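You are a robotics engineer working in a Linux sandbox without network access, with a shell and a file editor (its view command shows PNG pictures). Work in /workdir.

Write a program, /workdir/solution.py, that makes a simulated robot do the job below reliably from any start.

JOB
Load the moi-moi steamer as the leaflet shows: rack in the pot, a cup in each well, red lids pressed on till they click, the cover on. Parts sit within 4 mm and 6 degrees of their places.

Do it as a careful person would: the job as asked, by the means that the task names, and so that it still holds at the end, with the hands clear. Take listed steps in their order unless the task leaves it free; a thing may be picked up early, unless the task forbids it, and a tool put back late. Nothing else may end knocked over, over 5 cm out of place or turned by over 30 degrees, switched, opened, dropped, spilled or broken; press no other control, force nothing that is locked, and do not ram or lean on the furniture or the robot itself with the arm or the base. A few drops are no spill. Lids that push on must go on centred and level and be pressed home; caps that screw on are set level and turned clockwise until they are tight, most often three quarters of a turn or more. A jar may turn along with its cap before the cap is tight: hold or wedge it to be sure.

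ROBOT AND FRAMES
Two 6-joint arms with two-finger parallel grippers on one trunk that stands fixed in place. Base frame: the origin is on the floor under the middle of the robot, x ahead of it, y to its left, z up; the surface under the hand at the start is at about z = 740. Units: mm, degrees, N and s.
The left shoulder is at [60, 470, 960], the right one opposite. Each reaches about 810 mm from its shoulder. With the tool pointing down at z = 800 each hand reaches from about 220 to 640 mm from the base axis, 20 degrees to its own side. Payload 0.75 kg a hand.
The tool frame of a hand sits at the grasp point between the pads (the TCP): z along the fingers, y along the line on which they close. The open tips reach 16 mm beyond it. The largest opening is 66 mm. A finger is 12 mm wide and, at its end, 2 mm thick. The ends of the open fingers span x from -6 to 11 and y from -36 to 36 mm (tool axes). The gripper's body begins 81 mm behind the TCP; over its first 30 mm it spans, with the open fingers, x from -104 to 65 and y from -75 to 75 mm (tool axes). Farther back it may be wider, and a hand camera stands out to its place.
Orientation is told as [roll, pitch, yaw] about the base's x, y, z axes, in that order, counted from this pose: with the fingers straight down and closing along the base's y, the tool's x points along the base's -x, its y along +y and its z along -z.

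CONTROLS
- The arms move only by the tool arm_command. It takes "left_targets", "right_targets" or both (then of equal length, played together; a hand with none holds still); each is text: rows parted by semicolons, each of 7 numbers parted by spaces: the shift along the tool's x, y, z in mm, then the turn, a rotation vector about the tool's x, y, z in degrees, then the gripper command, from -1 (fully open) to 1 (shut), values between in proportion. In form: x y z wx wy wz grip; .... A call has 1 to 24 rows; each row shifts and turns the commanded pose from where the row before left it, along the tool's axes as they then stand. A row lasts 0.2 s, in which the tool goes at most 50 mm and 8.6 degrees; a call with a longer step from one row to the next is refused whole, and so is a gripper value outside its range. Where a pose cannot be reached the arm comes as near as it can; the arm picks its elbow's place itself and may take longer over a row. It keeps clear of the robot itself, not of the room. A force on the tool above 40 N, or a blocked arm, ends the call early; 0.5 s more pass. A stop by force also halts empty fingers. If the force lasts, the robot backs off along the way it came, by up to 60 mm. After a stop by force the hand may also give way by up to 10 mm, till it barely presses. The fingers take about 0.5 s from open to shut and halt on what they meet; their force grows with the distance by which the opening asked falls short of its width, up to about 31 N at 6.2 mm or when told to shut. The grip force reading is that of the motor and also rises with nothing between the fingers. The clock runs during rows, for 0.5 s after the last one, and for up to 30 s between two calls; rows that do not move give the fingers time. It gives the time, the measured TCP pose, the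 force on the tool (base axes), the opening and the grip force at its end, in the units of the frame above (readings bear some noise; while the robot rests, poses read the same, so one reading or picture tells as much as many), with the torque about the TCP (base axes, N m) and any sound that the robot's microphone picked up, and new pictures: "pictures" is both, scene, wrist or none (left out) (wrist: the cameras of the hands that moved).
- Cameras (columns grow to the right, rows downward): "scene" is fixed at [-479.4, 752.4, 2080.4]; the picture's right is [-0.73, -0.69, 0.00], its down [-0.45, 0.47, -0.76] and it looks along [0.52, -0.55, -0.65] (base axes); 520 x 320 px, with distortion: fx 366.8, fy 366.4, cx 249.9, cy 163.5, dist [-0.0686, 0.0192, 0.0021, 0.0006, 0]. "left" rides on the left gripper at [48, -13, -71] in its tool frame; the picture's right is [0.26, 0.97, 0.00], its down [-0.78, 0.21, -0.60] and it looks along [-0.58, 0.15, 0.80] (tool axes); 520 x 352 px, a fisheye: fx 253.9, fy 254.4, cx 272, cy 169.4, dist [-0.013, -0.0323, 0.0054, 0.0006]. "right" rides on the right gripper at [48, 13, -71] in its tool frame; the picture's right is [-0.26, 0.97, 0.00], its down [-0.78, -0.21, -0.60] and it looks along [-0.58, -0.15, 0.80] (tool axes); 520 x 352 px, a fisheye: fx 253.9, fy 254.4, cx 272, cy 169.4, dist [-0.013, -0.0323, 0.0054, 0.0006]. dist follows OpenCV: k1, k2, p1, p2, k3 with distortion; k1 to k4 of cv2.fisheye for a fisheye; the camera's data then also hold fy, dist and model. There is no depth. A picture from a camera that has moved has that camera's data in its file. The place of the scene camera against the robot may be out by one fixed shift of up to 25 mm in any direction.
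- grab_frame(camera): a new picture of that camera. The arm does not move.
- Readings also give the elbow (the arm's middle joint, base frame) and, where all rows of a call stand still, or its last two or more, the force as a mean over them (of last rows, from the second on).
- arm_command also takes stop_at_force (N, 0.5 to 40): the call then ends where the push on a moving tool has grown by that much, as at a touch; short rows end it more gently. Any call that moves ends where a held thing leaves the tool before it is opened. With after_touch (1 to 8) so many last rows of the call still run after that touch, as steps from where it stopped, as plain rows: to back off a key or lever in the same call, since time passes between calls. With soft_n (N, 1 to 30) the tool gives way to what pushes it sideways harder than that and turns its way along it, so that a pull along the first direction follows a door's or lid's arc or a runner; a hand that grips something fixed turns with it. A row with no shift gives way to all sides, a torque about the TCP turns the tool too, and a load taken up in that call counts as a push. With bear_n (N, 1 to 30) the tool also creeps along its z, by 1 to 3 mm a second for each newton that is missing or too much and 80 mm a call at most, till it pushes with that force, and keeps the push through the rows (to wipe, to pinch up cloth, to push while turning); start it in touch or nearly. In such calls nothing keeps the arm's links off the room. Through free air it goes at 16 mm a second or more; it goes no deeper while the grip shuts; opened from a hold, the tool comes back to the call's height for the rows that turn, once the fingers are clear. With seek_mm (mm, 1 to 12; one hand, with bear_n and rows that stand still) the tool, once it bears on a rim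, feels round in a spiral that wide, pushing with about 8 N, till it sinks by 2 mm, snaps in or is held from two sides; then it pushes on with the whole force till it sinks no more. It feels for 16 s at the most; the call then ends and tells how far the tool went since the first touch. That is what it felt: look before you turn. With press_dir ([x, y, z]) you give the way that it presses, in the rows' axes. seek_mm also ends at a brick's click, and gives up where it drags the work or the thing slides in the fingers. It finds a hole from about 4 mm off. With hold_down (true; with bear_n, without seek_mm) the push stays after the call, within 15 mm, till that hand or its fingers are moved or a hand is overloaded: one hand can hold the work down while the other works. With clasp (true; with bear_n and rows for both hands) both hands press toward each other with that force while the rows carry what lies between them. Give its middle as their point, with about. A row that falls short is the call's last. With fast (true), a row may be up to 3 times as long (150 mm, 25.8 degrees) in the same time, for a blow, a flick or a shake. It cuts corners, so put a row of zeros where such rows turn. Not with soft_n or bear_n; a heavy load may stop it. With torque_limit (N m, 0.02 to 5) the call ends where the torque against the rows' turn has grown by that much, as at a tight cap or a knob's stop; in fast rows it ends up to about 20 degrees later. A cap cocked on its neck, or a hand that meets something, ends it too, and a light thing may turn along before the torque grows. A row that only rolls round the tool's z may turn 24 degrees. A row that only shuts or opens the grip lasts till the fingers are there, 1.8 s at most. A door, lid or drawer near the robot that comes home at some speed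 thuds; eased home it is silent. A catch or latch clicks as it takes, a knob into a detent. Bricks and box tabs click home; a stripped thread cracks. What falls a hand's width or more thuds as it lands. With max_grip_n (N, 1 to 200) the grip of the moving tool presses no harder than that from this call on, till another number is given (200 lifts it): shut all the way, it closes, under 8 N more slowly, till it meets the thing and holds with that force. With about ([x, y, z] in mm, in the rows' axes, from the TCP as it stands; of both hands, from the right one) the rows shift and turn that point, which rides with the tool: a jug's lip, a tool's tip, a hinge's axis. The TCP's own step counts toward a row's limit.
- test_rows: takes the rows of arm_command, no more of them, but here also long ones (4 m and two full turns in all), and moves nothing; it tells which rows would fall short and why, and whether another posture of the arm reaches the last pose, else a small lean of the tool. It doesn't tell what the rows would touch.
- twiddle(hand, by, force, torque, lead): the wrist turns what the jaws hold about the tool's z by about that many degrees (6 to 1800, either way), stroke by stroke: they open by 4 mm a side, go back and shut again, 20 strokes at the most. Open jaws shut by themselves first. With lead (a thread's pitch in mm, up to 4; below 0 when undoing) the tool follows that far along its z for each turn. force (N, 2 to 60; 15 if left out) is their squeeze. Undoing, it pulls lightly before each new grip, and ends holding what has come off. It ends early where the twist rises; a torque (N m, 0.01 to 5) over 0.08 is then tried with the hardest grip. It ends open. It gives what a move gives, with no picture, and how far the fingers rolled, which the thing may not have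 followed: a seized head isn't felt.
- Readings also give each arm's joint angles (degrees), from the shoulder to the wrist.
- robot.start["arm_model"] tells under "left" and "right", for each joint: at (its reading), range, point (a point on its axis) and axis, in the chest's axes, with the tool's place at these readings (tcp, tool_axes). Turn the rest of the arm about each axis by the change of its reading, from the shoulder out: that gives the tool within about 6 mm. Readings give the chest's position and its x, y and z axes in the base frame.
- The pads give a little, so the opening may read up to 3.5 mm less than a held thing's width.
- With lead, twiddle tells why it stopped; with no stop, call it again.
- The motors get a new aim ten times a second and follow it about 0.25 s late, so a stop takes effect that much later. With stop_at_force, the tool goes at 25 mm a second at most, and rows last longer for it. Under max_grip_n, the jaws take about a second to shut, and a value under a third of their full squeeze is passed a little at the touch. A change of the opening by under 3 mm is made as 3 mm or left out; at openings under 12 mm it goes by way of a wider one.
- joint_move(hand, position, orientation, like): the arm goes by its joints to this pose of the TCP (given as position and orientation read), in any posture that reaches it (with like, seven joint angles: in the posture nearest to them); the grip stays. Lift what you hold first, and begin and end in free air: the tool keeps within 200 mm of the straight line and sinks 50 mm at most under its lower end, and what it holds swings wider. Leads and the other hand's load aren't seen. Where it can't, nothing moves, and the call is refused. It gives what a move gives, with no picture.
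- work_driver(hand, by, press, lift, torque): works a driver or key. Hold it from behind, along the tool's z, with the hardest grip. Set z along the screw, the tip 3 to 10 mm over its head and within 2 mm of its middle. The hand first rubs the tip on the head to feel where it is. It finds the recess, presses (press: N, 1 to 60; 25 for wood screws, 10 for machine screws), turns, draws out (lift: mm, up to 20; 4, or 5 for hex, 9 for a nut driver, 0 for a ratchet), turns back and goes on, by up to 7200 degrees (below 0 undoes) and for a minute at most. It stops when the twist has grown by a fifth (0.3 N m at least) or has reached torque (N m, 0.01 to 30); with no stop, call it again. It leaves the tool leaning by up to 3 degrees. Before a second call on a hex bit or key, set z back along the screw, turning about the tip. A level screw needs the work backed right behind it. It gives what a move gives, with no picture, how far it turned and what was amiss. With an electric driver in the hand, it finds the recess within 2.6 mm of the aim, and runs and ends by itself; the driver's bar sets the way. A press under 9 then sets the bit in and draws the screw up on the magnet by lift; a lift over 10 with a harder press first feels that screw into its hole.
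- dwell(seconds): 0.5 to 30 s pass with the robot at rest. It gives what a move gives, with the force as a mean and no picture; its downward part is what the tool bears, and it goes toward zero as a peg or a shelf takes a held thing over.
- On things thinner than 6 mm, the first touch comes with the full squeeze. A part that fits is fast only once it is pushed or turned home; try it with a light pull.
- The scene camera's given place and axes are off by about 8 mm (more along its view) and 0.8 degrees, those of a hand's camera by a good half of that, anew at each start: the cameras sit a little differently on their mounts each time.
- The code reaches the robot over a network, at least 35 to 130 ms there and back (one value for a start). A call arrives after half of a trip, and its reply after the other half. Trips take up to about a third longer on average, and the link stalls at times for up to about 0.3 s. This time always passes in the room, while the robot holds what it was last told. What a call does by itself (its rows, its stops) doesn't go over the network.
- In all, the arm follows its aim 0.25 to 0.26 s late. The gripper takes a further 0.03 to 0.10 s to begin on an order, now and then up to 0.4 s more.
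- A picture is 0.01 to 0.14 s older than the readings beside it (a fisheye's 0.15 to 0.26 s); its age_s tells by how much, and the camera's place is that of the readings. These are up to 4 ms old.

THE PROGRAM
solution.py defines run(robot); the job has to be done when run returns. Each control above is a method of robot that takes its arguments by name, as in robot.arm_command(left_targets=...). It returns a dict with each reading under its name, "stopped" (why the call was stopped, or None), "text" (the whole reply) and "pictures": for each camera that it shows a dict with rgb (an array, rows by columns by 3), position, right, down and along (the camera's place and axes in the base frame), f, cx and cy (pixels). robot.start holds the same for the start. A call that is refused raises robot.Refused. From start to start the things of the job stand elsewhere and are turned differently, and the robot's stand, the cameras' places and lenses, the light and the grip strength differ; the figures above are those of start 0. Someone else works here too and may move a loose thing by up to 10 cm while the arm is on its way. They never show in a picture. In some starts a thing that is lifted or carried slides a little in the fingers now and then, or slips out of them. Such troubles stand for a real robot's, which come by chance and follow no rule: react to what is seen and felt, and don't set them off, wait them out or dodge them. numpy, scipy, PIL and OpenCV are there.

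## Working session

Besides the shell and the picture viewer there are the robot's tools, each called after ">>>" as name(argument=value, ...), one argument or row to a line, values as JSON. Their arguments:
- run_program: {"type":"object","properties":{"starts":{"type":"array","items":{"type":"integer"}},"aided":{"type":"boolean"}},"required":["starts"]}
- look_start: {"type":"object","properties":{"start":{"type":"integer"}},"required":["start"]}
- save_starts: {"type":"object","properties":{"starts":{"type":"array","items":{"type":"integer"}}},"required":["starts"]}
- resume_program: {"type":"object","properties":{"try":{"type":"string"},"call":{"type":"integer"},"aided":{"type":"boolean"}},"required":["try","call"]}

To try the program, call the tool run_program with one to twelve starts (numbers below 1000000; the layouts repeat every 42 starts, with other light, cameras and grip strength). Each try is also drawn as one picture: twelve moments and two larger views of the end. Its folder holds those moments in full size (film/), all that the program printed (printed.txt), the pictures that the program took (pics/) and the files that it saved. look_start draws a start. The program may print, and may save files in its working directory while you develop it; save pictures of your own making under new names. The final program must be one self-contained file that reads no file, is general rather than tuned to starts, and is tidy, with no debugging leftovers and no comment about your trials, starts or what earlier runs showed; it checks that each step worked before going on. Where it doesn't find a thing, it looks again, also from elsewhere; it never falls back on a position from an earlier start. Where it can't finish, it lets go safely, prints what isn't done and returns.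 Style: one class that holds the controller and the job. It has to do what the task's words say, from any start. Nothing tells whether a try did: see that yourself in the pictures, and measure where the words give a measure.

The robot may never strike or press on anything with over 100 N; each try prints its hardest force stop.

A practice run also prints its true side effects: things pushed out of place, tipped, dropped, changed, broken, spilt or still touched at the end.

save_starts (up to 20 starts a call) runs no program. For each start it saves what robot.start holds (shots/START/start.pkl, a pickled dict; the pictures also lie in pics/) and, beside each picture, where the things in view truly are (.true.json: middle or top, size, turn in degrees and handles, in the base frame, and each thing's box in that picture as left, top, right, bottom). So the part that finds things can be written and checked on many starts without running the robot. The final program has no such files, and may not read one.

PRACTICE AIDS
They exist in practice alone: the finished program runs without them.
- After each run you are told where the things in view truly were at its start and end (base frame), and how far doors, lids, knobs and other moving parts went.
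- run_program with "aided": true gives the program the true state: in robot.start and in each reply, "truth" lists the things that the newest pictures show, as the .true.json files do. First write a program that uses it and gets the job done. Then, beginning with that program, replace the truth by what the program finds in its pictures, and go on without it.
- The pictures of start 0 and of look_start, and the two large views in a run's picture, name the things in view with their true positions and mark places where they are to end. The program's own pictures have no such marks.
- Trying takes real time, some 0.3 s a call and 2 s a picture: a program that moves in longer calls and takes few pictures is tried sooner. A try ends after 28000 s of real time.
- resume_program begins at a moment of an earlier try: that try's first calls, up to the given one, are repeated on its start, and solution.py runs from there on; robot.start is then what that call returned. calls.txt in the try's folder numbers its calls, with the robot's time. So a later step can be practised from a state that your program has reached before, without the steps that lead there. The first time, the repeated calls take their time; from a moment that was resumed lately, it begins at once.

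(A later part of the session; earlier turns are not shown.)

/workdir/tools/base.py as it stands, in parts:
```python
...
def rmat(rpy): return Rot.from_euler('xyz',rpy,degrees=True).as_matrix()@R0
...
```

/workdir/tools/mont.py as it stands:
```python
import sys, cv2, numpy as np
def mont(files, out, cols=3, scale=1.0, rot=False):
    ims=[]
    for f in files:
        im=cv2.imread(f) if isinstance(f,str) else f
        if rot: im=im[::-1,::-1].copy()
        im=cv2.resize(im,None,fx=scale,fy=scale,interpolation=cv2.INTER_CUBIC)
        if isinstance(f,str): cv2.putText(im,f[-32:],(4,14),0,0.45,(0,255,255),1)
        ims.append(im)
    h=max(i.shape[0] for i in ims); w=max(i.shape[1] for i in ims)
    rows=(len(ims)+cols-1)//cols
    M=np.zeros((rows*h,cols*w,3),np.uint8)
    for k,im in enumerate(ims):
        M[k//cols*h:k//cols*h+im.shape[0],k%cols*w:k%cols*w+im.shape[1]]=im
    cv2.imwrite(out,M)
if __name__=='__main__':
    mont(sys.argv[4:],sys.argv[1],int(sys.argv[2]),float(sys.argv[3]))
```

View /workdir/view/a.png

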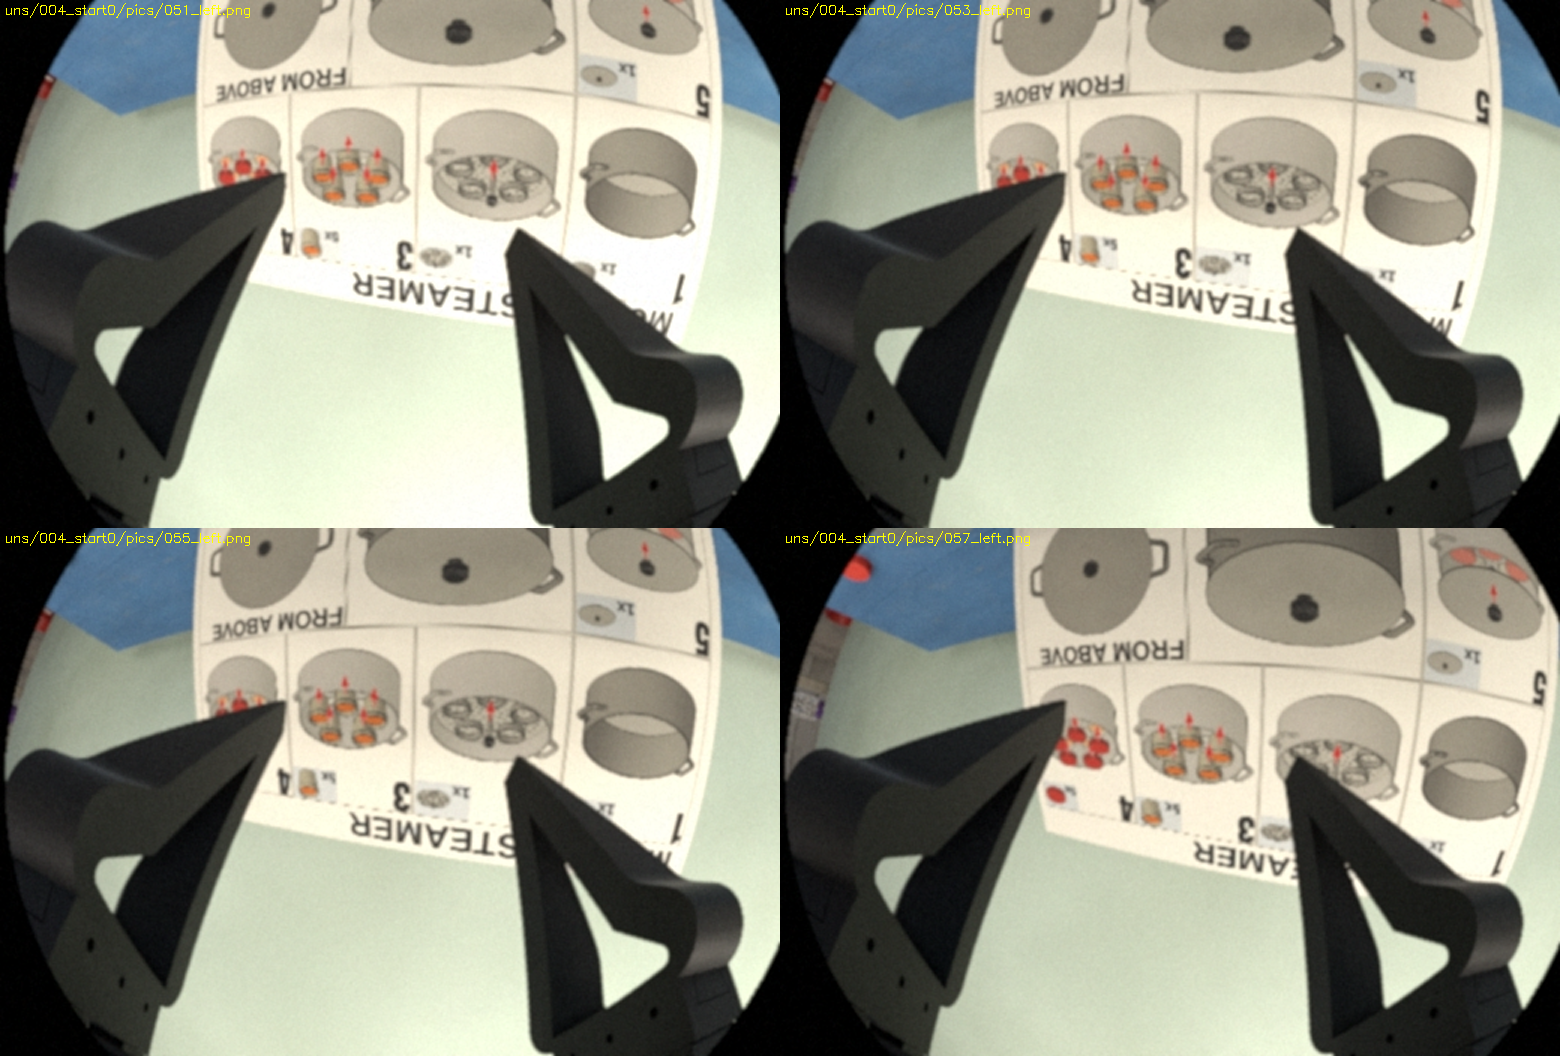

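```bash
cd /workdir; cat > tools/vis.py <<'E'
import numpy as np, cv2, json, pickle
from scipy.spatial.transform import Rotation as Rot
from scipy.optimize import least_squares
from scipy import ndimage as ndi
class Cam:
    def __init__(s,p):
        s.f=np.array([p['f'],p['fy']]); s.c=np.array([p['cx'],p['cy']]); s.k=np.array(p['dist'])
        R=np.array([p['right'],p['down'],p['along']]).T
        u,_,v=np.linalg.svd(R); s.R=u@v; s.t=np.array(p['position'],float); s.rgb=p.get('rgb')
    def proj(s,X):
        r=np.hypot(X[...,0],X[...,1])+1e-12; th=np.arctan2(r,X[...,2]); t2=th*th; k=s.k
        d=th*(1+t2*(k[0]+t2*(k[1]+t2*(k[2]+t2*k[3]))))
        return X[...,:2]*(d/r)[...,None]*s.f+s.c
    def ray(s,uv):
        x=(np.asarray(uv,float)-s.c)/s.f; d=np.hypot(x[...,0],x[...,1])+1e-12; th=d.copy(); k=s.k
        for _ in range(12):
            t2=th*th; th=d/(1+t2*(k[0]+t2*(k[1]+t2*(k[2]+t2*k[3]))))
        return np.concatenate([x*(np.sin(th)/d)[...,None],np.cos(th)[...,None]],-1)
    def w2i(s,P): return s.proj((np.asarray(P,float)-s.t)@s.R)
    def onz(s,uv,z):
        d=s.ray(uv)@s.R.T
        return s.t+d*((z-s.t[2])/d[...,2])[...,None]
    def ortho(s,c,z,half=130,res=0.5):
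        a=np.arange(-half,half,res)
        X,Y=np.meshgrid(a,a)
        P=np.stack([c[0]-Y,c[1]-X,np.full_like(X,z)],-1)
        uv=s.w2i(P).astype(np.float32)
        return cv2.remap(s.rgb,uv[...,0],uv[...,1],cv2.INTER_CUBIC)
def load(f):
    p=json.load(open(f.replace('.png','.json'))); p['rgb']=cv2.imread(f)[...,::-1].copy(); return Cam(p)
def save(f,im): cv2.imwrite(f,np.ascontiguousarray(im[...,::-1]))
def circ(c,r,z,n=90):
    a=np.linspace(0,2*np.pi,n,endpoint=False); return np.stack([c[0]+r*np.cos(a),c[1]+r*np.sin(a),np.full(n,float(z))],-1)
E
python3 - <<'E'
import sys; sys.path.insert(0,'tools')
from vis import *
for s in [0,1,2,3,9,12,33]:
    st=pickle.load(open(f'shots/{s}/start.pkl','rb'))
    m=st['arm_model']['left']; P=np.array(m['point'])
    print(s,st['chest position'],P[1],np.linalg.norm(P[3]-P[1]).round(1),np.linalg.norm(P[5]-P[3]).round(1),np.linalg.norm(m['tcp']-P[5]).round(1),st['left_position'],st['left_orientation'],st['right_position'],st['right_orientation'])
    p=st['pictures']['left']; print('   ',p['f'],p['fy'],p['cx'],p['cy'],p['dist'],p['rgb'].shape)
    from base import rmat
    for h in ['left','right']:
        c=Cam(st['pictures'][h]); R=rmat(st[h+'_orientation']); print('   ',h,(R.T@(c.t-st[h+'_position'])).round(2),Rot.from_matrix(R.T@c.R).as_rotvec(degrees=True).round(2), st['pictures'][h]['f'],st['pictures'][h]['cx'])
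c=load('runs/003_start0/pics/011_left.png')
save('view/a.png',c.ortho([590,355],752,130,0.33))
E
```

```text
0 [-0.1, -0.1, 960.1] [ 60. 470.   0.] 305.8 300.0 199.7 [362.3, 317.3, 1081.8] [0.5, 0.9, 0.0] [348.9, -39.4, 1003.5] [-1.2, 0.9, 0.4]
    253.9 254.4 272.0 169.4 [-0.013  -0.0323  0.0054  0.0006] (352, 520, 3)
    left [ 49.02 -13.48 -70.86] [-31.07 -23.97  72.53] 253.9 272.0
    right [ 48.2   12.17 -69.82] [-25.69 -33.36 100.86] 253.9 272.0
1 [-0.1, -0.2, 959.8] [ 60. 470.   0.] 305.9 300.0 199.7 [398.9, 206.5, 976.1] [0.7, 1.0, -0.3] [330.6, -122.9, 1047.0] [-1.0, 0.8, 0.3]
    253.9 254.4 272.0 169.4 [-0.013  -0.0323  0.0054  0.0006] (352, 520, 3)
    left [ 48.58 -11.68 -71.01] [-31.25 -24.03  72.33] 253.9 272.0
    right [ 48.61  12.73 -70.16] [-25.74 -33.39 100.78] 253.9 272.0
2 [-0.1, 0.0, 960.0] [ 60. 470.   0.] 305.9 300.0 199.8 [336.7, 105.2, 975.7] [1.0, 0.8, -0.4] [364.1, -203.9, 1030.8] [-0.8, 1.0, 0.2]
    253.9 254.4 272.0 169.4 [-0.013  -0.0323  0.0054  0.0006] (352, 520, 3)
    left [ 46.69 -13.18 -71.1 ] [-31.25 -23.9   72.36] 253.9 272.0
    right [ 47.57  13.09 -69.87] [-25.74 -33.28 100.83] 253.9 272.0
3 [0.2, 0.2, 960.1] [ 60. 470.   0.] 305.9 300.0 199.7 [351.8, 226.5, 1050.1] [0.6, 1.0, -0.1] [280.2, -65.8, 1042.1] [-1.2, 0.7, 0.3]
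    253.9 254.4 272.0 169.4 [-0.013  -0.0323  0.0054  0.0006] (352, 520, 3)
    left [ 49.52 -13.04 -70.99] [-31.07 -24.01  72.53] 253.9 272.0
    right [ 48.28  12.09 -69.58] [-25.63 -33.31 100.85] 253.9 272.0
9 [-0.1, -0.1, 960.2] [ 60. 470.   0.] 305.9 300.0 199.7 [267.9, 109.5, 1073.4] [1.1, 0.6, -0.2] [270.8, -99.8, 1062.0] [-1.1, 0.7, 0.2]
    253.9 254.4 272.0 169.4 [-0.013  -0.0323  0.0054  0.0006] (352, 520, 3)
    left [ 48.3  -11.91 -70.94] [-31.1  -23.95  72.4 ] 253.9 272.0
    right [ 48.61  12.82 -70.07] [-25.64 -33.31 100.79] 253.9 272.0
12 [-0.2, 0.1, 960.1] [ 60. 470.   0.] 305.8 300.0 199.8 [280.7, 70.2, 1067.7] [1.1, 0.6, -0.3] [349.5, -229.8, 1076.5] [-0.8, 0.9, 0.1]
    253.9 254.4 272.0 169.4 [-0.013  -0.0323  0.0054  0.0006] (352, 520, 3)
    left [ 48.66 -13.89 -70.87] [-31.14 -23.96  72.36] 253.9 272.0
    right [ 47.78  11.91 -69.83] [-25.72 -33.38 100.77] 253.9 272.0
33 [0.1, 0.1, 960.1] [ 60. 470.   0.] 305.8 300.1 199.8 [347.3, 59.1, 974.1] [1.2, 0.8, -0.3] [387.7, -278.8, 1044.1] [-0.5, 1.0, 0.2]
    253.9 254.4 272.0 169.4 [-0.013  -0.0323  0.0054  0.0006] (352, 520, 3)
    left [ 49.01 -13.67 -71.12] [-31.1  -23.94  72.4 ] 253.9 272.0
    right [ 47.98  12.26 -69.58] [-25.65 -33.35 100.82] 253.9 272.0
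```

View /workdir/view/a.png

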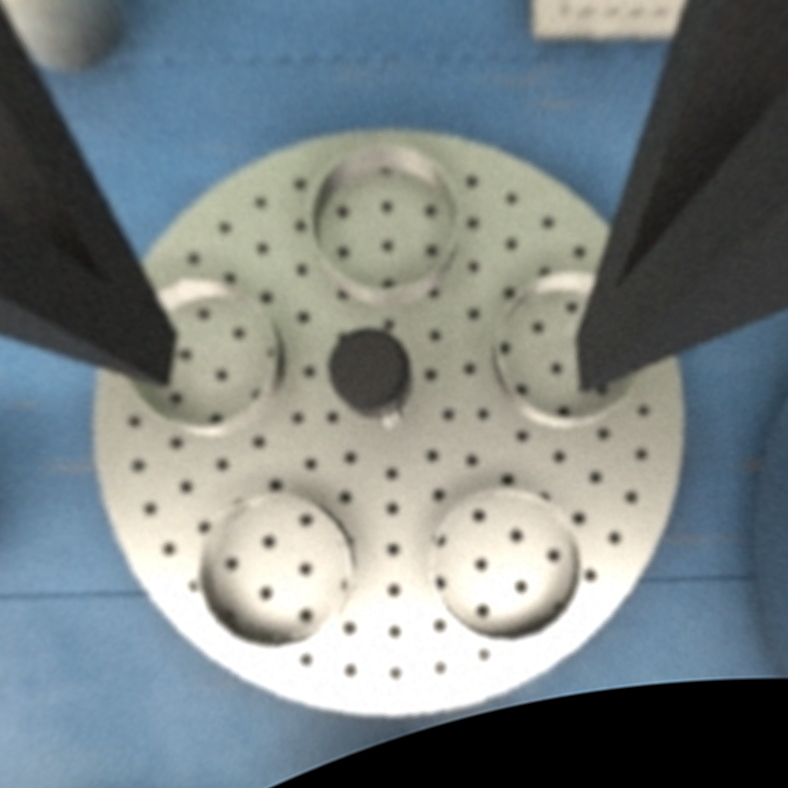

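```bash
cd /workdir; df -h . | tail -1; cat > tools/kin.py <<'E'
import numpy as np, pickle
from scipy.spatial.transform import Rotation as Rot
R0=np.diag([-1.,1.,-1.])
def rmat(rpy): return Rot.from_euler('xyz',rpy,degrees=True).as_matrix()@R0
def rpy(R): return Rot.from_matrix(R@R0).as_euler('xyz',degrees=True)
def rx(a): c,s=np.cos(a),np.sin(a); return np.array([[1,0,0],[0,c,-s],[0,s,c]])
def ry(a): c,s=np.cos(a),np.sin(a); return np.array([[c,0,s],[0,1,0],[-s,0,c]])
def rz(a): c,s=np.cos(a),np.sin(a); return np.array([[c,-s,0],[s,c,0],[0,0,1]])
ACT=[0,1,3,4,5,6]
LT=199.75
def chain(h,q):
    """q deg (6) -> points, axes, p, R"""
    sg=-1 if h=='left' else 1
    q=np.radians(q); S=np.array([60,-470*sg,960.])
    R1=rz(sg*q[0]); R2=R1@ry(q[1]); E=S+R2@[60,0,300.]
    R3=R2@ry(q[2]); W=E+R3@[0,0,300.]
    R4=R3@rz(sg*q[3]); R5=R4@ry(q[4]); R6=R5@rz(sg*q[5])
    p=W+R6[:,2]*LT
    return np.array([S,S,E,W,W,W]),np.array([[0,0,sg],R1[:,1],R1[:,1],sg*R3[:,2],R4[:,1],sg*R5[:,2]]),p,R6
def fk(h,q): return chain(h,q)[2:]
def jac(h,q):
    P,A,p,R=chain(h,q); return np.vstack([np.cross(A,p-P).T,A.T])
def ik(h,p,R):
    sg=-1 if h=='left' else 1
    W=np.asarray(p,float)-R[:,2]*LT-[60,-470*sg,960.]
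    psi=np.arctan2(W[1],W[0]); r=np.hypot(W[0],W[1]); D=np.hypot(r,W[2]); a=np.hypot(60,300); off=np.arctan2(60,300)
    c=(D*D-a*a-9e4)/(600*a)
    if abs(c)>1: return None
    e=np.arccos(c); q2=np.arctan2(r,W[2])-np.arctan2(300*np.sin(e),a+300*np.cos(e))-off; q3=e+off
    M=(rz(psi)@ry(q2+q3)).T@R
    q5=np.arccos(np.clip(M[2,2],-1,1)); q4=np.arctan2(M[1,2],M[0,2]); q6=np.arctan2(M[2,1],-M[2,0])
    return np.degrees([sg*psi,q2,q3,sg*q4,q5,sg*q6])
E
python3 - <<'E'
import sys; sys.path.insert(0,'tools')
from kin import *
for s in [0,1,2,3,9]:
    st=pickle.load(open(f'shots/{s}/start.pkl','rb'))
    for h in ['left','right']:
        m=st['arm_model'][h]; q=np.array(m['at'])[ACT]
        p,R=fk(h,q); print(s,h,(p-st[h+'_position']).round(2),(rpy(R)-st[h+'_orientation']).round(2),(ik(h,st[h+'_position'],rmat(st[h+'_orientation']))-q).round(2), (np.array(st[h+'_joint angles'])[ACT]-q).round(2))
E
cat tools/kin.py > solution.py; cat >> solution.py <<'E'
class B:
    def __init__(s,robot):
        s.r=robot; s.last=robot.start; s.cmd={}; s.grip={'left':-1,'right':-1}; s.log=[]
        for h in('left','right'): s.cmd[h]=s.pose(h)
    def pose(s,h): return np.array(s.last[h+'_position'],float),rmat(s.last[h+'_orientation'])
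    def go(s,h,p,R=None,step=40,grip=None,still=0,pictures=None,**kw):
        if R is None: R=s.cmd[h][1]
        elif np.shape(R)==(3,): R=rmat(R)
        q=ik(h,p,R)
        if q is None or q[2]<20 or q[4]>124 or abs(q[5])>172: print('skip',p,q); return
        p0,Ra=s.cmd[h]; p=np.array(p,float)
        if grip is not None: s.grip[h]=grip
        rv=Rot.from_matrix(Ra.T@R).as_rotvec()
        n=max(1,int(np.ceil(max(np.linalg.norm(p-p0)/step,np.degrees(np.linalg.norm(rv))/8))))
        rows=[]; Rc=Ra
        for i in range(n):
            d=Rc.T@(p-p0)/n
            rows.append('%.3f %.3f %.3f %.4f %.4f %.4f %.3f'%(*d,*np.degrees(rv/n),s.grip[h]))
            Rc=Rc@Rot.from_rotvec(rv/n).as_matrix()
        rows+=['0 0 0 0 0 0 %.3f'%s.grip[h]]*still
        while rows:
            c,rows=rows[:24],rows[24:]
            k=dict(kw)
            if pictures and not rows: k['pictures']=pictures
            s.last=s.r.arm_command(**{h+'_targets':';'.join(c)},**k)
            if s.last['stopped']: print('STOP',s.last['stopped']); break
        s.cmd[h]=(p,R)
        s.log.append(dict(h=h,cmd=(p,R),qc=q,rep=s.last))
E
cp solution.py tools/base2.py; cat >> solution.py <<'E'
def run(robot):
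    b=B(robot); rng=np.random.default_rng(1)
    rack=[t for t in robot.start['truth'] if t['name']=='steamer rack'][0]; c=np.array(rack['centre'])
    for h,y in(('left',400),('right',-400)):
        b.go(h,[300,y,1000],[0,0,0])
        for g in(-1,-.5,0,.5,1):
            b.go(h,[300,y,1000],[0,0,0],grip=g,still=5,pictures='wrist')
        b.go(h,[300,y,1000],[0,0,0],grip=-1)
    h='left'
    for i in range(22):
        yaw=[0,0,0,30,60,90,60,20,-20,-60,-100,-130,-100,-50,0,0,0,0,0,0,0,0][i]
        R=rmat([0,0,yaw]); 
        if i>=15: R=rmat([rng.uniform(-15,15),rng.uniform(-35,0),rng.uniform(-20,20)])
        d=rng.uniform(130,230) if i<15 else rng.uniform(180,330)
        ax=R@np.array([-.33,0,.94]); camp=np.array([c[0],c[1],750])-ax*(d+40)+rng.uniform(-15,15,3)
        p=camp-R@[48,-13,-71]; p[2]=max(p[2],875)
        b.go(h,p,R,still=2,pictures='wrist')
    pickle.dump(b.log,open('log.pkl','wb'))
E
```

```text
/dev/vda        252G  1.5G   80G   2% /
0 left [ 0.24 -0.34 -0.08] [-0.04  0.06 -0.06] [ 0.   -0.09  0.09 -0.06 -0.03  0.06] [-0.02 -0.03 -0.02 -0.02 -0.01  0.04]
0 right [ 0.12  0.29 -0.41] [0.03 0.02 0.07] [ 0.01 -0.06  0.03 -0.03  0.05  0.08] [-0.01  0.01 -0.05  0.   -0.04 -0.04]
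1 left [ 0.27 -0.09 -0.07] [ 0.03  0.04 -0.  ] [ 0.01 -0.09  0.11  0.   -0.08  0.01] [-0.03  0.01  0.01 -0.05  0.01 -0.01]
1 right [ 0.14  0.5  -0.15] [0.05 0.08 0.04] [ 0.02 -0.11  0.14 -0.09 -0.03  0.05] [-0.04 -0.01 -0.05  0.   -0.03  0.  ]
2 left [ 0.22 -0.14 -0.16] [0.02 0.01 0.02] [ 0.01 -0.07  0.07  0.   -0.03 -0.01] [ 0.    0.04  0.01 -0.02  0.05 -0.01]
2 right [ 0.34  0.32 -0.14] [0.02 0.03 0.03] [ 0.01 -0.1   0.11 -0.03 -0.02  0.04] [ 0.05  0.05  0.02  0.02  0.04 -0.01]
3 left [ 0.03 -0.17  0.02] [-0.04  0.03 -0.05] [ 0.01 -0.02  0.03 -0.05 -0.01  0.07] [-0.04  0.03 -0.05 -0.03 -0.03  0.02]
3 right [ 0.21  0.45 -0.29] [0.03 0.06 0.1 ] [ 0.03 -0.11  0.12 -0.07 -0.01  0.12] [ 0.02  0.   -0.03  0.    0.04  0.02]
9 left [ 0.17 -0.38 -0.12] [-0.04  0.05  0.  ] [ 0.02 -0.08  0.08 -0.06  0.    0.01] [-0.02 -0.03 -0.01 -0.03  0.   -0.02]
9 right [ 0.07  0.35 -0.04] [0.01 0.05 0.06] [ 0.   -0.08  0.11 -0.04 -0.05  0.06] [-0.01  0.04 -0.03  0.   -0.03  0.05]
```

>>> run_program(
  starts=[2,6,7],
  aided=true,
)

```text
start 2: the program ran to its end; ended at 67 s after 35 calls; force stops 0; side effects: none; picture: runs/005_start2/film.png
truly, at the start (base frame, mm): steamer pot middle [551.0, 3.0, 790.0], turned -5.0 degrees; steamer rack middle [590.0, 255.0, 782.0], turned -90.0 degrees; moi-moi cup middle [417.0, 243.0, 765.0], turned 55.0 degrees; moi-moi cup middle [300.0, 152.0, 765.0], turned -140.0 degrees; moi-moi cup middle [479.0, 485.0, 765.0], turned -45.0 degrees; moi-moi cup middle [299.0, 290.0, 765.0], turned 75.0 degrees; moi-moi cup middle [562.0, 409.0, 765.0], turned 173.0 degrees; steamer cover middle [553.0, -263.0, 760.0], turned -94.0 degrees; red cup lid middle [363.0, -305.0, 746.0], turned 83.0 degrees; red cup lid middle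 [339.0, -393.0, 746.0], turned -118.0 degrees; red cup lid middle [290.0, 12.0, 746.0], turned -12.0 degrees; red cup lid middle [312.0, -482.0, 746.0], turned 109.0 degrees; red cup lid middle [449.0, -441.0, 746.0], turned 15.0 degrees
truly, at the end (base frame, mm): steamer pot middle [551.0, 3.0, 790.0], turned -5.0 degrees; steamer rack middle [590.0, 255.0, 782.0], turned -90.0 degrees; moi-moi cup middle [417.0, 243.0, 765.0], turned 55.0 degrees; moi-moi cup middle [300.0, 152.0, 765.0], turned -140.0 degrees; moi-moi cup middle [479.0, 485.0, 765.0], turned -45.0 degrees; moi-moi cup middle [299.0, 290.0, 765.0], turned 75.0 degrees; moi-moi cup middle [562.0, 409.0, 765.0], turned 173.0 degrees; steamer cover middle [553.0, -263.0, 760.0], turned -94.0 degrees; red cup lid middle [363.0, -305.0, 746.0], turned 83.0 degrees; red cup lid middle [339.0, -393.0, 746.0], turned -118.0 degrees; red cup lid middle [290.0, 12.0, 746.0], turned -12.0 degrees; red cup lid middle [312.0, -482.0, 746.0], turned 109.0 degrees; red cup lid middle [449.0, -441.0, 746.0], turned 15.0 degrees; leaflet middle [827.0, 60.0, 873.0], turned -88.0 degrees
skip [623.26559321 274.40714448 925.33976921] None

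start 6: the program ran to its end; ended at 69 s after 36 calls; force stops 0; side effects: none; picture: runs/005_start6/film.png
truly, at the start (base frame, mm): steamer pot middle [550.0, 50.0, 790.0], turned 0.0 degrees; steamer rack middle [561.0, 340.0, 782.0], turned -89.0 degrees; moi-moi cup middle [347.0, 83.0, 765.0], turned 130.0 degrees; moi-moi cup middle [239.0, 387.0, 765.0], turned 144.0 degrees; moi-moi cup middle [343.0, 544.0, 765.0], turned -84.0 degrees; moi-moi cup middle [271.0, 285.0, 765.0], turned -25.0 degrees; moi-moi cup middle [501.0, 516.0, 765.0], turned 97.0 degrees; steamer cover middle [577.0, -219.0, 760.0], turned -84.0 degrees; red cup lid middle [397.0, -323.0, 746.0], turned -18.0 degrees; red cup lid middle [395.0, -136.0, 746.0], turned 24.0 degrees; red cup lid middle [696.0, -392.0, 746.0], turned 174.0 degrees; red cup lid middle [392.0, -438.0, 746.0], turned -32.0 degrees; red cup lid middle [636.0, -514.0, 746.0], turned 71.0 degrees
truly, at the end (base frame, mm): steamer pot middle [550.0, 50.0, 790.0], turned 0.0 degrees; steamer rack middle [561.0, 340.0, 782.0], turned -89.0 degrees; moi-moi cup middle [347.0, 83.0, 765.0], turned 130.0 degrees; moi-moi cup middle [239.0, 387.0, 765.0], turned 144.0 degrees; moi-moi cup middle [343.0, 544.0, 765.0], turned -84.0 degrees; moi-moi cup middle [271.0, 285.0, 765.0], turned -25.0 degrees; moi-moi cup middle [501.0, 516.0, 765.0], turned 97.0 degrees; steamer cover middle [577.0, -219.0, 760.0], turned -84.0 degrees; red cup lid middle [397.0, -323.0, 746.0], turned -18.0 degrees; red cup lid middle [395.0, -136.0, 746.0], turned 24.0 degrees; red cup lid middle [696.0, -392.0, 746.0], turned 174.0 degrees; red cup lid middle [392.0, -438.0, 746.0], turned -32.0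 degrees; red cup lid middle [636.0, -514.0, 746.0], turned 71.0 degrees; leaflet middle [830.0, 88.0, 873.0], turned -90.0 degrees

start 7: the program ran to its end; ended at 68 s after 36 calls; force stops 0; side effects: none; picture: runs/005_start7/film.png
truly, at the start (base frame, mm): steamer pot middle [554.0, 62.0, 790.0], turned -2.0 degrees; steamer rack middle [547.0, 329.0, 782.0], turned -88.0 degrees; moi-moi cup middle [349.0, 70.0, 765.0], turned -82.0 degrees; moi-moi cup middle [388.0, 265.0, 765.0], turned -52.0 degrees; moi-moi cup middle [380.0, 399.0, 765.0], turned -151.0 degrees; moi-moi cup middle [451.0, 579.0, 765.0], turned 88.0 degrees; moi-moi cup middle [605.0, 508.0, 765.0], turned 10.0 degrees; steamer cover middle [568.0, -213.0, 760.0], turned -89.0 degrees; red cup lid middle [305.0, -17.0, 746.0], turned -31.0 degrees; red cup lid middle [308.0, -153.0, 746.0], turned -140.0 degrees; red cup lid middle [313.0, -251.0, 746.0], turned -41.0 degrees; red cup lid middle [339.0, -403.0, 746.0], turned 151.0 degrees; red cup lid middle [702.0, -414.0, 746.0], turned 147.0 degrees
truly, at the end (base frame, mm): steamer pot middle [554.0, 62.0, 790.0], turned -2.0 degrees; steamer rack middle [611.0, 299.0, 782.0], turned -90.0 degrees; moi-moi cup middle [349.0, 70.0, 765.0], turned -82.0 degrees; moi-moi cup middle [388.0, 265.0, 765.0], turned -52.0 degrees; moi-moi cup middle [380.0, 399.0, 765.0], turned -151.0 degrees; moi-moi cup middle [451.0, 579.0, 765.0], turned 88.0 degrees; moi-moi cup middle [605.0, 508.0, 765.0], turned 10.0 degrees; steamer cover middle [568.0, -213.0, 760.0], turned -89.0 degrees; red cup lid middle [305.0, -17.0, 746.0], turned -31.0 degrees; red cup lid middle [308.0, -153.0, 746.0], turned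 -140.0 degrees; red cup lid middle [313.0, -251.0, 746.0], turned -41.0 degrees; red cup lid middle [339.0, -403.0, 746.0], turned 151.0 degrees; red cup lid middle [702.0, -414.0, 746.0], turned 147.0 degrees; leaflet middle [824.0, 50.0, 873.0], turned -90.0 degrees
```

```bash
cd /workdir; ls -d runs/*; ls -la --time-style=full-iso runs/*/log.pkl
```

```text
runs/003_start0
runs/004_start0
runs/005_start2
runs/005_start6
runs/005_start7
-rw-r--r-- 1 agent agent 17183441 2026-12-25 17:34:49.029147628 +0000 runs/005_start2/log.pkl
-rw-r--r-- 1 agent agent 17734762 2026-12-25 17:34:59.793148022 +0000 runs/005_start6/log.pkl
-rw-r--r-- 1 agent agent 17737076 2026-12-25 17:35:03.829148169 +0000 runs/005_start7/log.pkl
```

```bash
cd /workdir; cat > tools/pnp.py <<'E'
import sys; sys.path.insert(0,'tools')
from vis import *
from kin import *
from scipy.spatial import cKDTree
RINGS=[(20,8),(32,12),(46,18),(60,24),(74,30),(88,36)]
HOLES=np.array([[r*np.cos(2*np.pi*k/n),r*np.sin(2*np.pi*k/n),0] for r,n in RINGS for k in range(n)])
def blobs(c,sig=1.6):
    g=np.log(c.rgb.astype(np.float32).mean(2)+10)
    d=cv2.GaussianBlur(g,(0,0),sig*2)-cv2.GaussianBlur(g,(0,0),sig)
    gs=cv2.GaussianBlur(g,(0,0),sig)
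    xx=cv2.Sobel(gs,-1,2,0);yy=cv2.Sobel(gs,-1,0,2);xy=cv2.Sobel(gs,-1,1,1)
    tr=xx+yy; det=xx*yy-xy*xy
    m=(d==cv2.dilate(d,np.ones((5,5))))&(d>0.05)&(det>0.16*tr*tr)&(gs>np.log(50))
    m[:2]=m[-2:]=0; m[:,:2]=m[:,-2:]=0
    y,x=np.nonzero(m)
    ox=(d[y,x-1]-d[y,x+1])/(2*(d[y,x-1]-2*d[y,x]+d[y,x+1])); oy=(d[y-1,x]-d[y+1,x])/(2*(d[y-1,x]-2*d[y,x]+d[y+1,x]))
    return np.stack([x+ox,y+oy],1)
def fit(c,cen,yaw,zp=750,search=45):
    B=blobs(c); T=cKDTree(B)
    H=HOLES@rz(np.radians(yaw)).T+[cen[0],cen[1],zp]
    G=c.onz(B,zp)[:,:2]-cen[:2]; G=G[np.linalg.norm(G,axis=1)<160]
    best=[]
    for sc in np.arange(.86,1.15,.02):
      for dy in np.arange(-6,6.1,2):
        Hh=(HOLES@rz(np.radians(yaw+dy)).T)[:,:2]*sc
        D=(G[:,None]-Hh[None]).reshape(-1,2); D=D[np.abs(D).max(1)<search]
        A=np.histogram2d(D[:,0],D[:,1],bins=2*search,range=[[-search,search]]*2)[0]
        A=ndi.gaussian_filter(A,1.2); i=np.unravel_index(A.argmax(),A.shape)
        best.append((A.max(),sc,dy,np.array(i)-search+.5))
    best.sort(key=lambda b:-b[0]); res=[]
    for _,sc,dy,o in best[:6]:
        H0=HOLES@rz(np.radians(yaw+dy)).T*sc+[cen[0]+o[0],cen[1]+o[1],zp]
        uv=c.w2i(H0); x=np.zeros(6)
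        def pr(x,P): return c.proj((P-c.t-x[:3])@(Rot.from_rotvec(x[3:]).as_matrix()@c.R))
        for th in (2.5,2.5,2,2,1.5,1.2,1.2):
            d,j=T.query(uv); ok=d<th
            if ok.sum()<8: break
            x=least_squares(lambda x:(pr(x,H[ok])-B[j[ok]]).ravel(),x,loss='soft_l1',f_scale=.4).x
            uv=pr(x,H)
        d,j=T.query(uv); ok=d<1.2
        res.append((ok.sum(),x,np.sqrt(np.mean(d[ok]**2)) if ok.any() else 9,H[ok],B[j[ok]],np.nonzero(ok)[0]))
    return max(res,key=lambda r:r[0])
if __name__=='__main__':
  for run in sys.argv[1:]:
    L=pickle.load(open(run+'/log.pkl','rb')); out=[]
    for l in L[14:]:
        if 'left' not in l['rep']['pictures']: continue
        c=Cam(l['rep']['pictures']['left']); t=[t for t in l['rep']['truth'] if t['name']=='steamer rack'][0]
        n,x,rms,H,Bm,idx=fit(c,np.array(t['centre']),t['yaw'])
        q=np.array(l['rep']['left_joint angles'])[ACT]
        print(n,'%.2f'%rms,'dt',x[:3].round(1),'dr',np.degrees(x[3:]).round(2),'q',q,'qc-q',(l['qc']-q).round(1))
        out.append(dict(q=q,qc=l['qc'],H=H,B=Bm,idx=idx,x=x,cam={k:v for k,v in l['rep']['pictures']['left'].items() if k!='rgb'},rep={k:v for k,v in l['rep'].items() if k!='pictures'},t=t))
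    pickle.dump(out,open(run+'/pnp.pkl','wb'))
E
python3 tools/pnp.py runs/005_start6; python3 tools/pnp.py runs/005_start2 runs/005_start7 | cut -c1-60 | paste - - 
```

```text
54 0.25 dt [ 3.   1.1 -2.7] dr [ 0.01 -0.17 -1.08] q [15.1 33.4 71.8  0.3 75.2 14.9] qc-q [-0.5  0.2 -0.6 -0.3 -0.  -0.3]
50 0.29 dt [ 3.4  1.  -2.5] dr [ 0.29 -0.09 -1.12] q [12.6 33.4 77.8  0.5 69.5 12.5] qc-q [-0.  -1.   0.5 -0.5 -0.2  0.1]
59 0.38 dt [ 3.3 -0.1 -2.2] dr [ 0.19  0.02 -1.02] q [12.9 29.4 82.3  0.6 69.5 12.7] qc-q [ 0.5 -1.6  0.7 -0.6 -0.2  0.7]
52 0.29 dt [ 1.5  2.2 -2.5] dr [ 0.05 -0.16 -1.07] q [15.2 35.1 73.8  0.6 71.8 44.8] qc-q [ 0.2 -0.2  0.1 -0.6 -0.6  0.6]
55 0.25 dt [-0.6  3.  -2.5] dr [ 0.04 -0.3  -1.07] q [16.2 35.1 74.4  0.7 70.9 75.8] qc-q [ 0.4 -0.9  0.7 -0.7 -0.3  0.8]
54 0.20 dt [-1.8  2.1 -2.5] dr [ 0.2  -0.29 -0.99] q [ 18.6  34.5  68.2   0.5  79.1 108.2] qc-q [ 0.1 -1.5 -0.5 -0.5  0.2  0.5]
62 0.34 dt [-0.4  3.1 -2.4] dr [-0.01 -0.34 -1.01] q [18.3 33.1 69.7  0.6 78.4 78.2] qc-q [-0.1 -1.5  0.7 -0.6 -0.3  0. ]
49 0.31 dt [ 1.6  2.3 -2.6] dr [-0.01 -0.33 -1.04] q [14.  36.4 70.9  0.6 72.7 33.8] qc-q [-0.2  0.1  0.2 -0.6 -0.3 -0. ]
52 0.25 dt [ 3.7 -1.  -2.4] dr [ 0.22  0.04 -1.02] q [12.2 33.1 72.2  0.7 75.8 -7.8] qc-q [-0.1 -1.7  0.9 -0.7 -0.3 -0.1]
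51 0.29 dt [ 3.2 -3.9 -2.1] dr [ 0.43  0.09 -1.06] q [ 12.5  38.3  68.1   0.7  74.1 -47.2] qc-q [ 0.4  0.1 -0.4 -0.7 -0.2  0.1]
56 0.24 dt [ 1.  -5.7 -1.7] dr [ 0.55  0.04 -1.02] q [ 11.   41.8  58.4   0.5  80.3 -89.3] qc-q [-0.2 -0.3  0.3 -0.5 -0.5  0.1]
56 0.16 dt [-1.6 -5.5 -1. ] dr [ 0.72  0.53 -0.94] q [  11.3   42.6   50.8    0.5   87.  -118.2] qc-q [ 0.4 -0.4  0.2 -0.5 -0.2 -0.1]
52 0.25 dt [ 1.2 -5.8 -1.6] dr [ 0.52  0.09 -1.03] q [ 11.8  42.5  61.2   0.5  76.8 -88.7] qc-q [ 0.4 -0.4 -0.2 -0.5  0.2  0.9]
47 0.31 dt [ 3.7 -3.  -2.5] dr [ 0.22  0.12 -1.06] q [ 12.9  40.6  66.1   0.6  74.6 -37.4] qc-q [ 0.3 -1.5  0.4 -0.6 -0.1  0.6]
55 0.32 dt [ 3.4  0.  -2.7] dr [ 0.24 -0.   -1.02] q [12.9 30.4 75.1  0.6 75.8 12. ] qc-q [-0.4 -1.6  0.8 -0.6 -0.5  0.5]
41 0.31 dt [ 0.3 -1.4 -0.6] dr [ 0.79 -0.06 -1.06] q [ 25.8  -8.2 140.8 -38.8  18.1  64. ] qc-q [ 0.2 -0.7  0.7 -1.7 -0.3  1.3]
56 0.31 dt [ 2.   0.8 -1.5] dr [ 0.19 -0.05 -1.09] q [19.8 24.8 86.6 -7.7 66.3 41.3] qc-q [-0.3  0.2 -0.4 -0.5 -0.1  0.2]
40 0.40 dt [ 1.1 -1.4 -0.5] dr [ 0.68  0.09 -1.11] q [ 40.2 -10.1 133.7 -41.2  41.7  76.3] qc-q [ 0.1 -0.2  0.  -0.4  0.2 -0.1]
57 0.33 dt [ 1.9 -0.4 -2.4] dr [ 0.43 -0.22 -1.02] q [  3.6   5.2 100.7  10.3  67.9 -11.8] qc-q [-0.1  0.3 -0.8 -0.9  0.   0.2]
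53 0.24 dt [ 1.5 -0.  -0.8] dr [ 0.64 -0.1  -1.2 ] q [ 22.4   9.2 118.6 -15.6  30.1  41.2] qc-q [ 0.1  0.7  0.2 -1.7 -0.4  1.6]
47 0.26 dt [ 0.9 -0.6 -0.6] dr [ 0.65  0.07 -1.15] q [ 22.7   2.6 129.8 -31.8  22.1  54.5] qc-q [ 1.2 -0.8  0.4 -2.6  0.6  3.1]
56 0.23 dt [ 2.2 -0.4 -1.1] dr [ 0.34  0.06 -1.06] q [ 29.5  21.3  86.5 -17.2  71.1  48.8] qc-q [ 0.3  0.5 -0.7 -0.5  0.1  0.2]
54 0.30 dt [-1.6  0.8 -1.6] dr [-0.52 -1.56  3.1 ] q [22.1 4	52 0.31 dt [-0.7  0.2 -1.1] dr [-0.32 -1.54  3.07] q [20.7 4
56 0.31 dt [-0.7  0.1 -1.2] dr [-0.35 -1.55  3.12] q [21.4 4	51 0.32 dt [-1.7  1.4 -1. ] dr [-0.19 -1.59  3.08] q [22.8 4
54 0.24 dt [-2.4  2.3 -0.1] dr [-0.2  -1.24  3.1 ] q [23.9 4	59 0.28 dt [-3.3  1.7  0.2] dr [ 0.03 -0.99  3.13] q [ 25.6 
62 0.26 dt [-2.7  2.5  0.1] dr [-0.19 -1.3   3.12] q [25.6 4	47 0.28 dt [-1.5  0.8 -1.1] dr [-0.2  -1.51  3.08] q [21.6 5
54 0.27 dt [-0.9 -0.8 -1.3] dr [-0.43 -1.55  3.13] q [20.3 4	47 0.28 dt [-1.3 -2.1 -1. ] dr [-0.68 -1.23  3.09] q [ 20.3 
49 0.14 dt [-3.3 -2.6  1.2] dr [-0.8  -1.24  3.08] q [ 18.5 	50 0.18 dt [-3.  -2.5 -0.6] dr [-0.75 -1.01  3.07] q [ 19.5 
46 0.33 dt [-0.7 -1.3 -1.3] dr [-0.69 -1.23  3.08] q [ 20.4 	55 0.31 dt [-1.3  0.3 -1.3] dr [-0.46 -1.49  2.84] q [20.5 4
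39 0.39 dt [-6.4 -1.7  0.6] dr [-2.52 -0.47  1.98] q [ 37.9 	54 0.27 dt [-2.3  0.4 -0.8] dr [-0.67 -1.79  2.87] q [27.3 3
39 0.37 dt [-5.7 -2.4 -0.4] dr [-2.46 -1.04  1.91] q [ 47.8 	58 0.33 dt [-1.7  0.4 -0.7] dr [-0.59 -1.08  3.31] q [14.7 1
54 0.31 dt [-4.1 -0.7  0.3] dr [-1.96 -1.21  2.53] q [ 31.7 	50 0.39 dt [-5.1 -1.   0.7] dr [-2.49 -0.99  2.06] q [ 34.3 
55 0.23 dt [-2.4 -1.6 -0.7] dr [-0.98 -2.08  2.57] q [ 36.  	56 0.25 dt [-4.   1.4  1.6] dr [-2.89  1.95  4.38] q [16.  3
42 0.37 dt [ 1.2 -1.1  1.8] dr [-2.73  1.99  4.59] q [14.5 3	40 0.35 dt [-3.2  0.3  1.7] dr [-2.62  2.03  4.55] q [14.8 2
45 0.31 dt [1.4 0.  2.9] dr [-2.55  2.36  4.3 ] q [16.8 32.7	44 0.27 dt [4.6 1.2 2.2] dr [-2.6   2.35  4.32] q [18.2 32.8
43 0.22 dt [7.4 3.4 1. ] dr [-2.46  2.53  3.94] q [ 20.1  32	48 0.22 dt [4.3 1.5 2.6] dr [-2.57  2.49  3.99] q [20.1 30.8
51 0.28 dt [-0.3  0.4  2.6] dr [-2.73  2.21  4.25] q [15.8 3	53 0.30 dt [-4.7  2.9  0.8] dr [-2.81  2.02  4.21] q [14.  3
53 0.35 dt [-5.9  8.3 -1.6] dr [-3.01  2.07  4.26] q [ 14.1 	57 0.28 dt [-3.7 13.2 -4.7] dr [-3.36  2.15  3.92] q [ 12.5 
61 0.29 dt [ 0.4 14.4 -5.4] dr [-3.17  2.43  3.53] q [  12.7	58 0.29 dt [-3.7 13.3 -4.4] dr [-3.27  2.21  3.98] q [ 13.4 
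51 0.18 dt [-5.2  7.1 -0.5] dr [-2.92  2.14  4.2 ] q [ 14.5 	44 0.30 dt [-2.8  1.4  1.8] dr [-2.81  2.14  4.22] q [14.5 2
13 0.60 dt [-4.8 46.1 -9.2] dr [-0.49 -0.25 -1.99] q [ 30.1 	38 0.25 dt [-1.4 -0.4  0.3] dr [-2.47  2.03  4.68] q [21.7 2
11 0.54 dt [  8.4  15.9 -19.9] dr [ 0.39 -0.35  2.2 ] q [ 43	36 0.36 dt [-5.4 -1.9  1.5] dr [-3.18  1.89  4.19] q [  5.3 
30 0.39 dt [-2.5  1.8 -1.9] dr [-2.56  2.33  5.51] q [ 25.  	21 0.33 dt [-3.1  2.4 -4.3] dr [-2.29  1.75  5.94] q [ 26.9 
36 0.27 dt [-2.5 -0.2 -1.6] dr [-2.12  2.09  4.66] q [ 31.6 	
```

```bash
cd /workdir; cat > tools/fitmodel.py <<'E'
import sys; sys.path.insert(0,'tools')
from vis import *
from kin import *
np.set_printoptions(suppress=True,linewidth=160,precision=2)
def grav(h,q):
    P,A,p,R=chain(h,q); E=P[2];W=P[3];S=P[0]
    ms=[((S+E)/2,1.5,1),((E+W)/2,1.0,2),(W,.5,3),(W+R[:,2]*90,.8,5)]
    return np.array([sum(m*np.cross(c-P[j],[0,0,-9.81e-3])@A[j] for c,m,l in ms if l>=j) for j in range(6)])
for run in sys.argv[1:]:
    D=[d for d in pickle.load(open(run+'/pnp.pkl','rb')) if len(d['H'])>28]
    h='left'
    for d in D:
        p=np.array(d['rep']['left_position']); R=rmat(d['rep']['left_orientation']); c=Cam(d['cam'])
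        d['mt']=R.T@(c.t-p); d['mR']=R.T@c.R; d['c']=c
    mR=Rot.from_matrix([d['mR'] for d in D]).mean().as_matrix(); mt=np.mean([d['mt'] for d in D],0)
    print(run,'mount',mt,np.std([d['mt'] for d in D],0))
    for d in D:
        c=d['c']; R=c.R@mR.T; p=c.t-R@mt
        d['qq']=ik(h,p,R); d['g']=grav(h,d['qq']); d['dir']=np.clip((d['qc']-d['q']+[0,.6,0,.55,.2,-.3])/.4,-1,1)
    print(' q from cam - q read', np.mean([d['qq']-d['q'] for d in D],0),np.std([d['qq']-d['q'] for d in D],0))
    def pose(x,d):
        q=d['qq']+x[:6]+x[16:22]*d['g']+x[22:28]*d['dir']
        p,R=fk(h,q); return p+R@(mt+x[6:9]),R@Rot.from_rotvec(np.radians(x[9:12])).as_matrix()@mR
    for mode in range(3):
        sig=np.array([2]*6+[5]*3+[.5]*3+[.3,.3,5,.3]+[0,.3,.3,2,2,0]+[.3]*6,float)
        if mode<1: sig[16:22]=0
        if mode<2: sig[22:]=0
        sig+=1e-6
        def res(z):
            x=z*sig; out=[z*.3]
            for d in D:
                t,R=pose(x,d); c0=np.array([*d['t']['centre'][:2],750])
                H=(d['H']-c0)@rz(np.radians(x[15])).T+c0+x[12:15]
                out.append((d['c'].proj((H-t)@R)-d['B']).ravel()*.4)
            return np.concatenate(out)
        r=least_squares(res,np.zeros(28)); x=r.x*sig
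        print(' rms px %.2f'%(r.fun[28:].std()/.4),'off',x[:6],'mount',x[6:12],'rack',x[12:16]); 
        if mode: print('      flex',x[16:22],'lash',x[22:])
E
python3 tools/fitmodel.py runs/005_start{6,2,7}
```

```text
runs/005_start6 mount [ 47.9  -11.82 -70.95] [0.82 0.57 0.17]
 q from cam - q read [-0.09 -0.14  0.17 -0.02 -0.1  -0.03] [0.05 0.12 0.23 0.04 0.09 0.05]
 rms px 0.49 off [ 0.33 -0.09 -0.26 -0.49  0.21 -1.31] mount [-4.19  2.52 -5.14  0.48  0.11  0.07] rack [ 1.05 -0.18  9.39 -0.77]
 rms px 0.46 off [ 0.28  0.7  -1.18 -0.42  0.52 -1.2 ] mount [-3.34  2.72 -8.62  0.54 -0.09  0.06] rack [ 0.99 -0.19 11.76 -0.58]
      flex [ 0.   -0.03  0.09 -0.71 -1.09 -0.  ] lash [ 0. -0.  0.  0. -0. -0.]
 rms px 0.44 off [ 0.25  0.67 -1.34 -0.38  0.58 -1.18] mount [-3.26  2.98 -9.69  0.63 -0.09  0.06] rack [ 0.8  -0.15 13.11 -0.51]
      flex [-0.   -0.03  0.12 -1.15 -1.31 -0.  ] lash [0.03 0.   0.01 0.09 0.01 0.04]
runs/005_start2 mount [ 47.12 -13.05 -70.86] [0.54 0.78 0.22]
 q from cam - q read [ 0.01  0.27 -0.57 -0.07  0.31  0.08] [0.06 0.62 1.25 0.08 0.66 0.07]
 rms px 0.39 off [ 0.2   0.31  0.15 -0.1  -1.27  2.98] mount [-1.53  3.29 -5.81  0.15 -0.44 -0.21] rack [ 3.46 -1.39  2.04 -0.12]
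 rms px 0.37 off [ 0.12  0.49 -1.12  0.04 -1.14  2.96] mount [-0.4   3.42 -9.44  0.2  -0.75 -0.21] rack [ 2.17 -0.88  5.52 -0.02]
      flex [-0.   -0.01  0.26 -0.37 -0.92 -0.  ] lash [-0.  0.  0. -0. -0.  0.]
 rms px 0.36 off [ 0.12  0.4  -1.16  0.01 -1.15  2.93] mount [-0.47  3.34 -9.16  0.16 -0.74 -0.21] rack [ 2.17 -0.87  5.67 -0.04]
      flex [-0.   -0.01  0.28 -0.2  -0.86 -0.  ] lash [-0.01  0.01  0.01 -0.06 -0.02 -0.08]
runs/005_start7 mount [ 47.46 -13.28 -70.99] [0.61 0.89 0.22]
 q from cam - q read [ 0.06  0.07 -0.17 -0.    0.08  0.1 ] [0.05 0.12 0.22 0.06 0.12 0.06]
 rms px 0.71 off [-1.38  0.03 -1.11  3.21  2.54  2.46] mount [ 5.22 -2.31 -7.24 -0.04 -0.07 -0.15] rack [-0.88 -0.06 13.36  0.57]
 rms px 0.69 off [-1.45  0.15 -2.37  3.38  1.84  2.33] mount [  5.09  -2.67 -12.01  -0.14  -0.04  -0.14] rack [-0.93 -0.12 15.04  0.58]
      flex [-0.   -0.    0.36 -2.31  0.16  0.  ] lash [-0. -0.  0. -0.  0.  0.]
 rms px 0.68 off [-1.45  0.15 -2.35  3.37  1.79  2.29] mount [  4.92  -2.56 -12.05  -0.14  -0.02  -0.13] rack [-0.82 -0.08 15.42  0.54]
      flex [-0.   -0.01  0.37 -2.47  0.09  0.  ] lash [-0.03  0.    0.    0.06 -0.04 -0.03]
```

```bash
cd /workdir; cp tools/base2.py solution.py; cat >> solution.py <<'E'
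def run(robot):
    b=B(robot)
    pot=[t for t in robot.start['truth'] if t['name']=='steamer pot'][0]; c=np.array(pot['centre'])
    h='left'
    b.go('right',[300,-400,1000],[0,0,0])
    def pr(t):
        r=b.last; print(t,r['left_position'],r['left_orientation'],r['left_ft_force'],r['left_grip_width'],r['left_gripper_force'],[(t['centre'],t['yaw'],t['tilt']) for t in r.get('truth',[]) if t['name']=='steamer pot'])
    a=np.radians(170); g=c[:2]+110*np.array([np.cos(a),np.sin(a)])
    b.go(h,[*g,920],[0,-8,-100],grip=-.2,still=2,pictures='wrist'); pr('above')
    b.go(h,[*g,836],step=15,still=2,pictures='wrist'); pr('down')
    b.go(h,[*g,836],grip=1,still=5,pictures='wrist'); pr('grip')
    for d in (20,40,60,85):
        b.go(h,[g[0]-d,g[1],836],step=5,still=2,pictures='wrist'); pr('pull')
    for dz in (10,25,45,25,0):
        b.go(h,[g[0]-85,g[1],836+dz],step=5,still=2,pictures='wrist'); pr('lift')
    b.go(h,[g[0]-80,g[1],836],grip=-.2,still=5); pr('open')
    b.go(h,[g[0]-80,g[1],950],step=15,still=2,pictures='wrist'); pr('up')
E
python3 - <<'E'
import sys; sys.path.insert(0,'tools')
from mont import *
mont([f'shots/{s}/pics/000_left.png' for s in range(40)],'view/a.png',8,.42)
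import glob
f=sorted(glob.glob('runs/005_start6/pics/*_left.png')); g=sorted(glob.glob('runs/005_start6/pics/*_right.png'))
mont([f[1],f[3],f[5],g[1],g[3],g[5]],'view/b.png',3,1.1)
E
```

```text
(no output)
```

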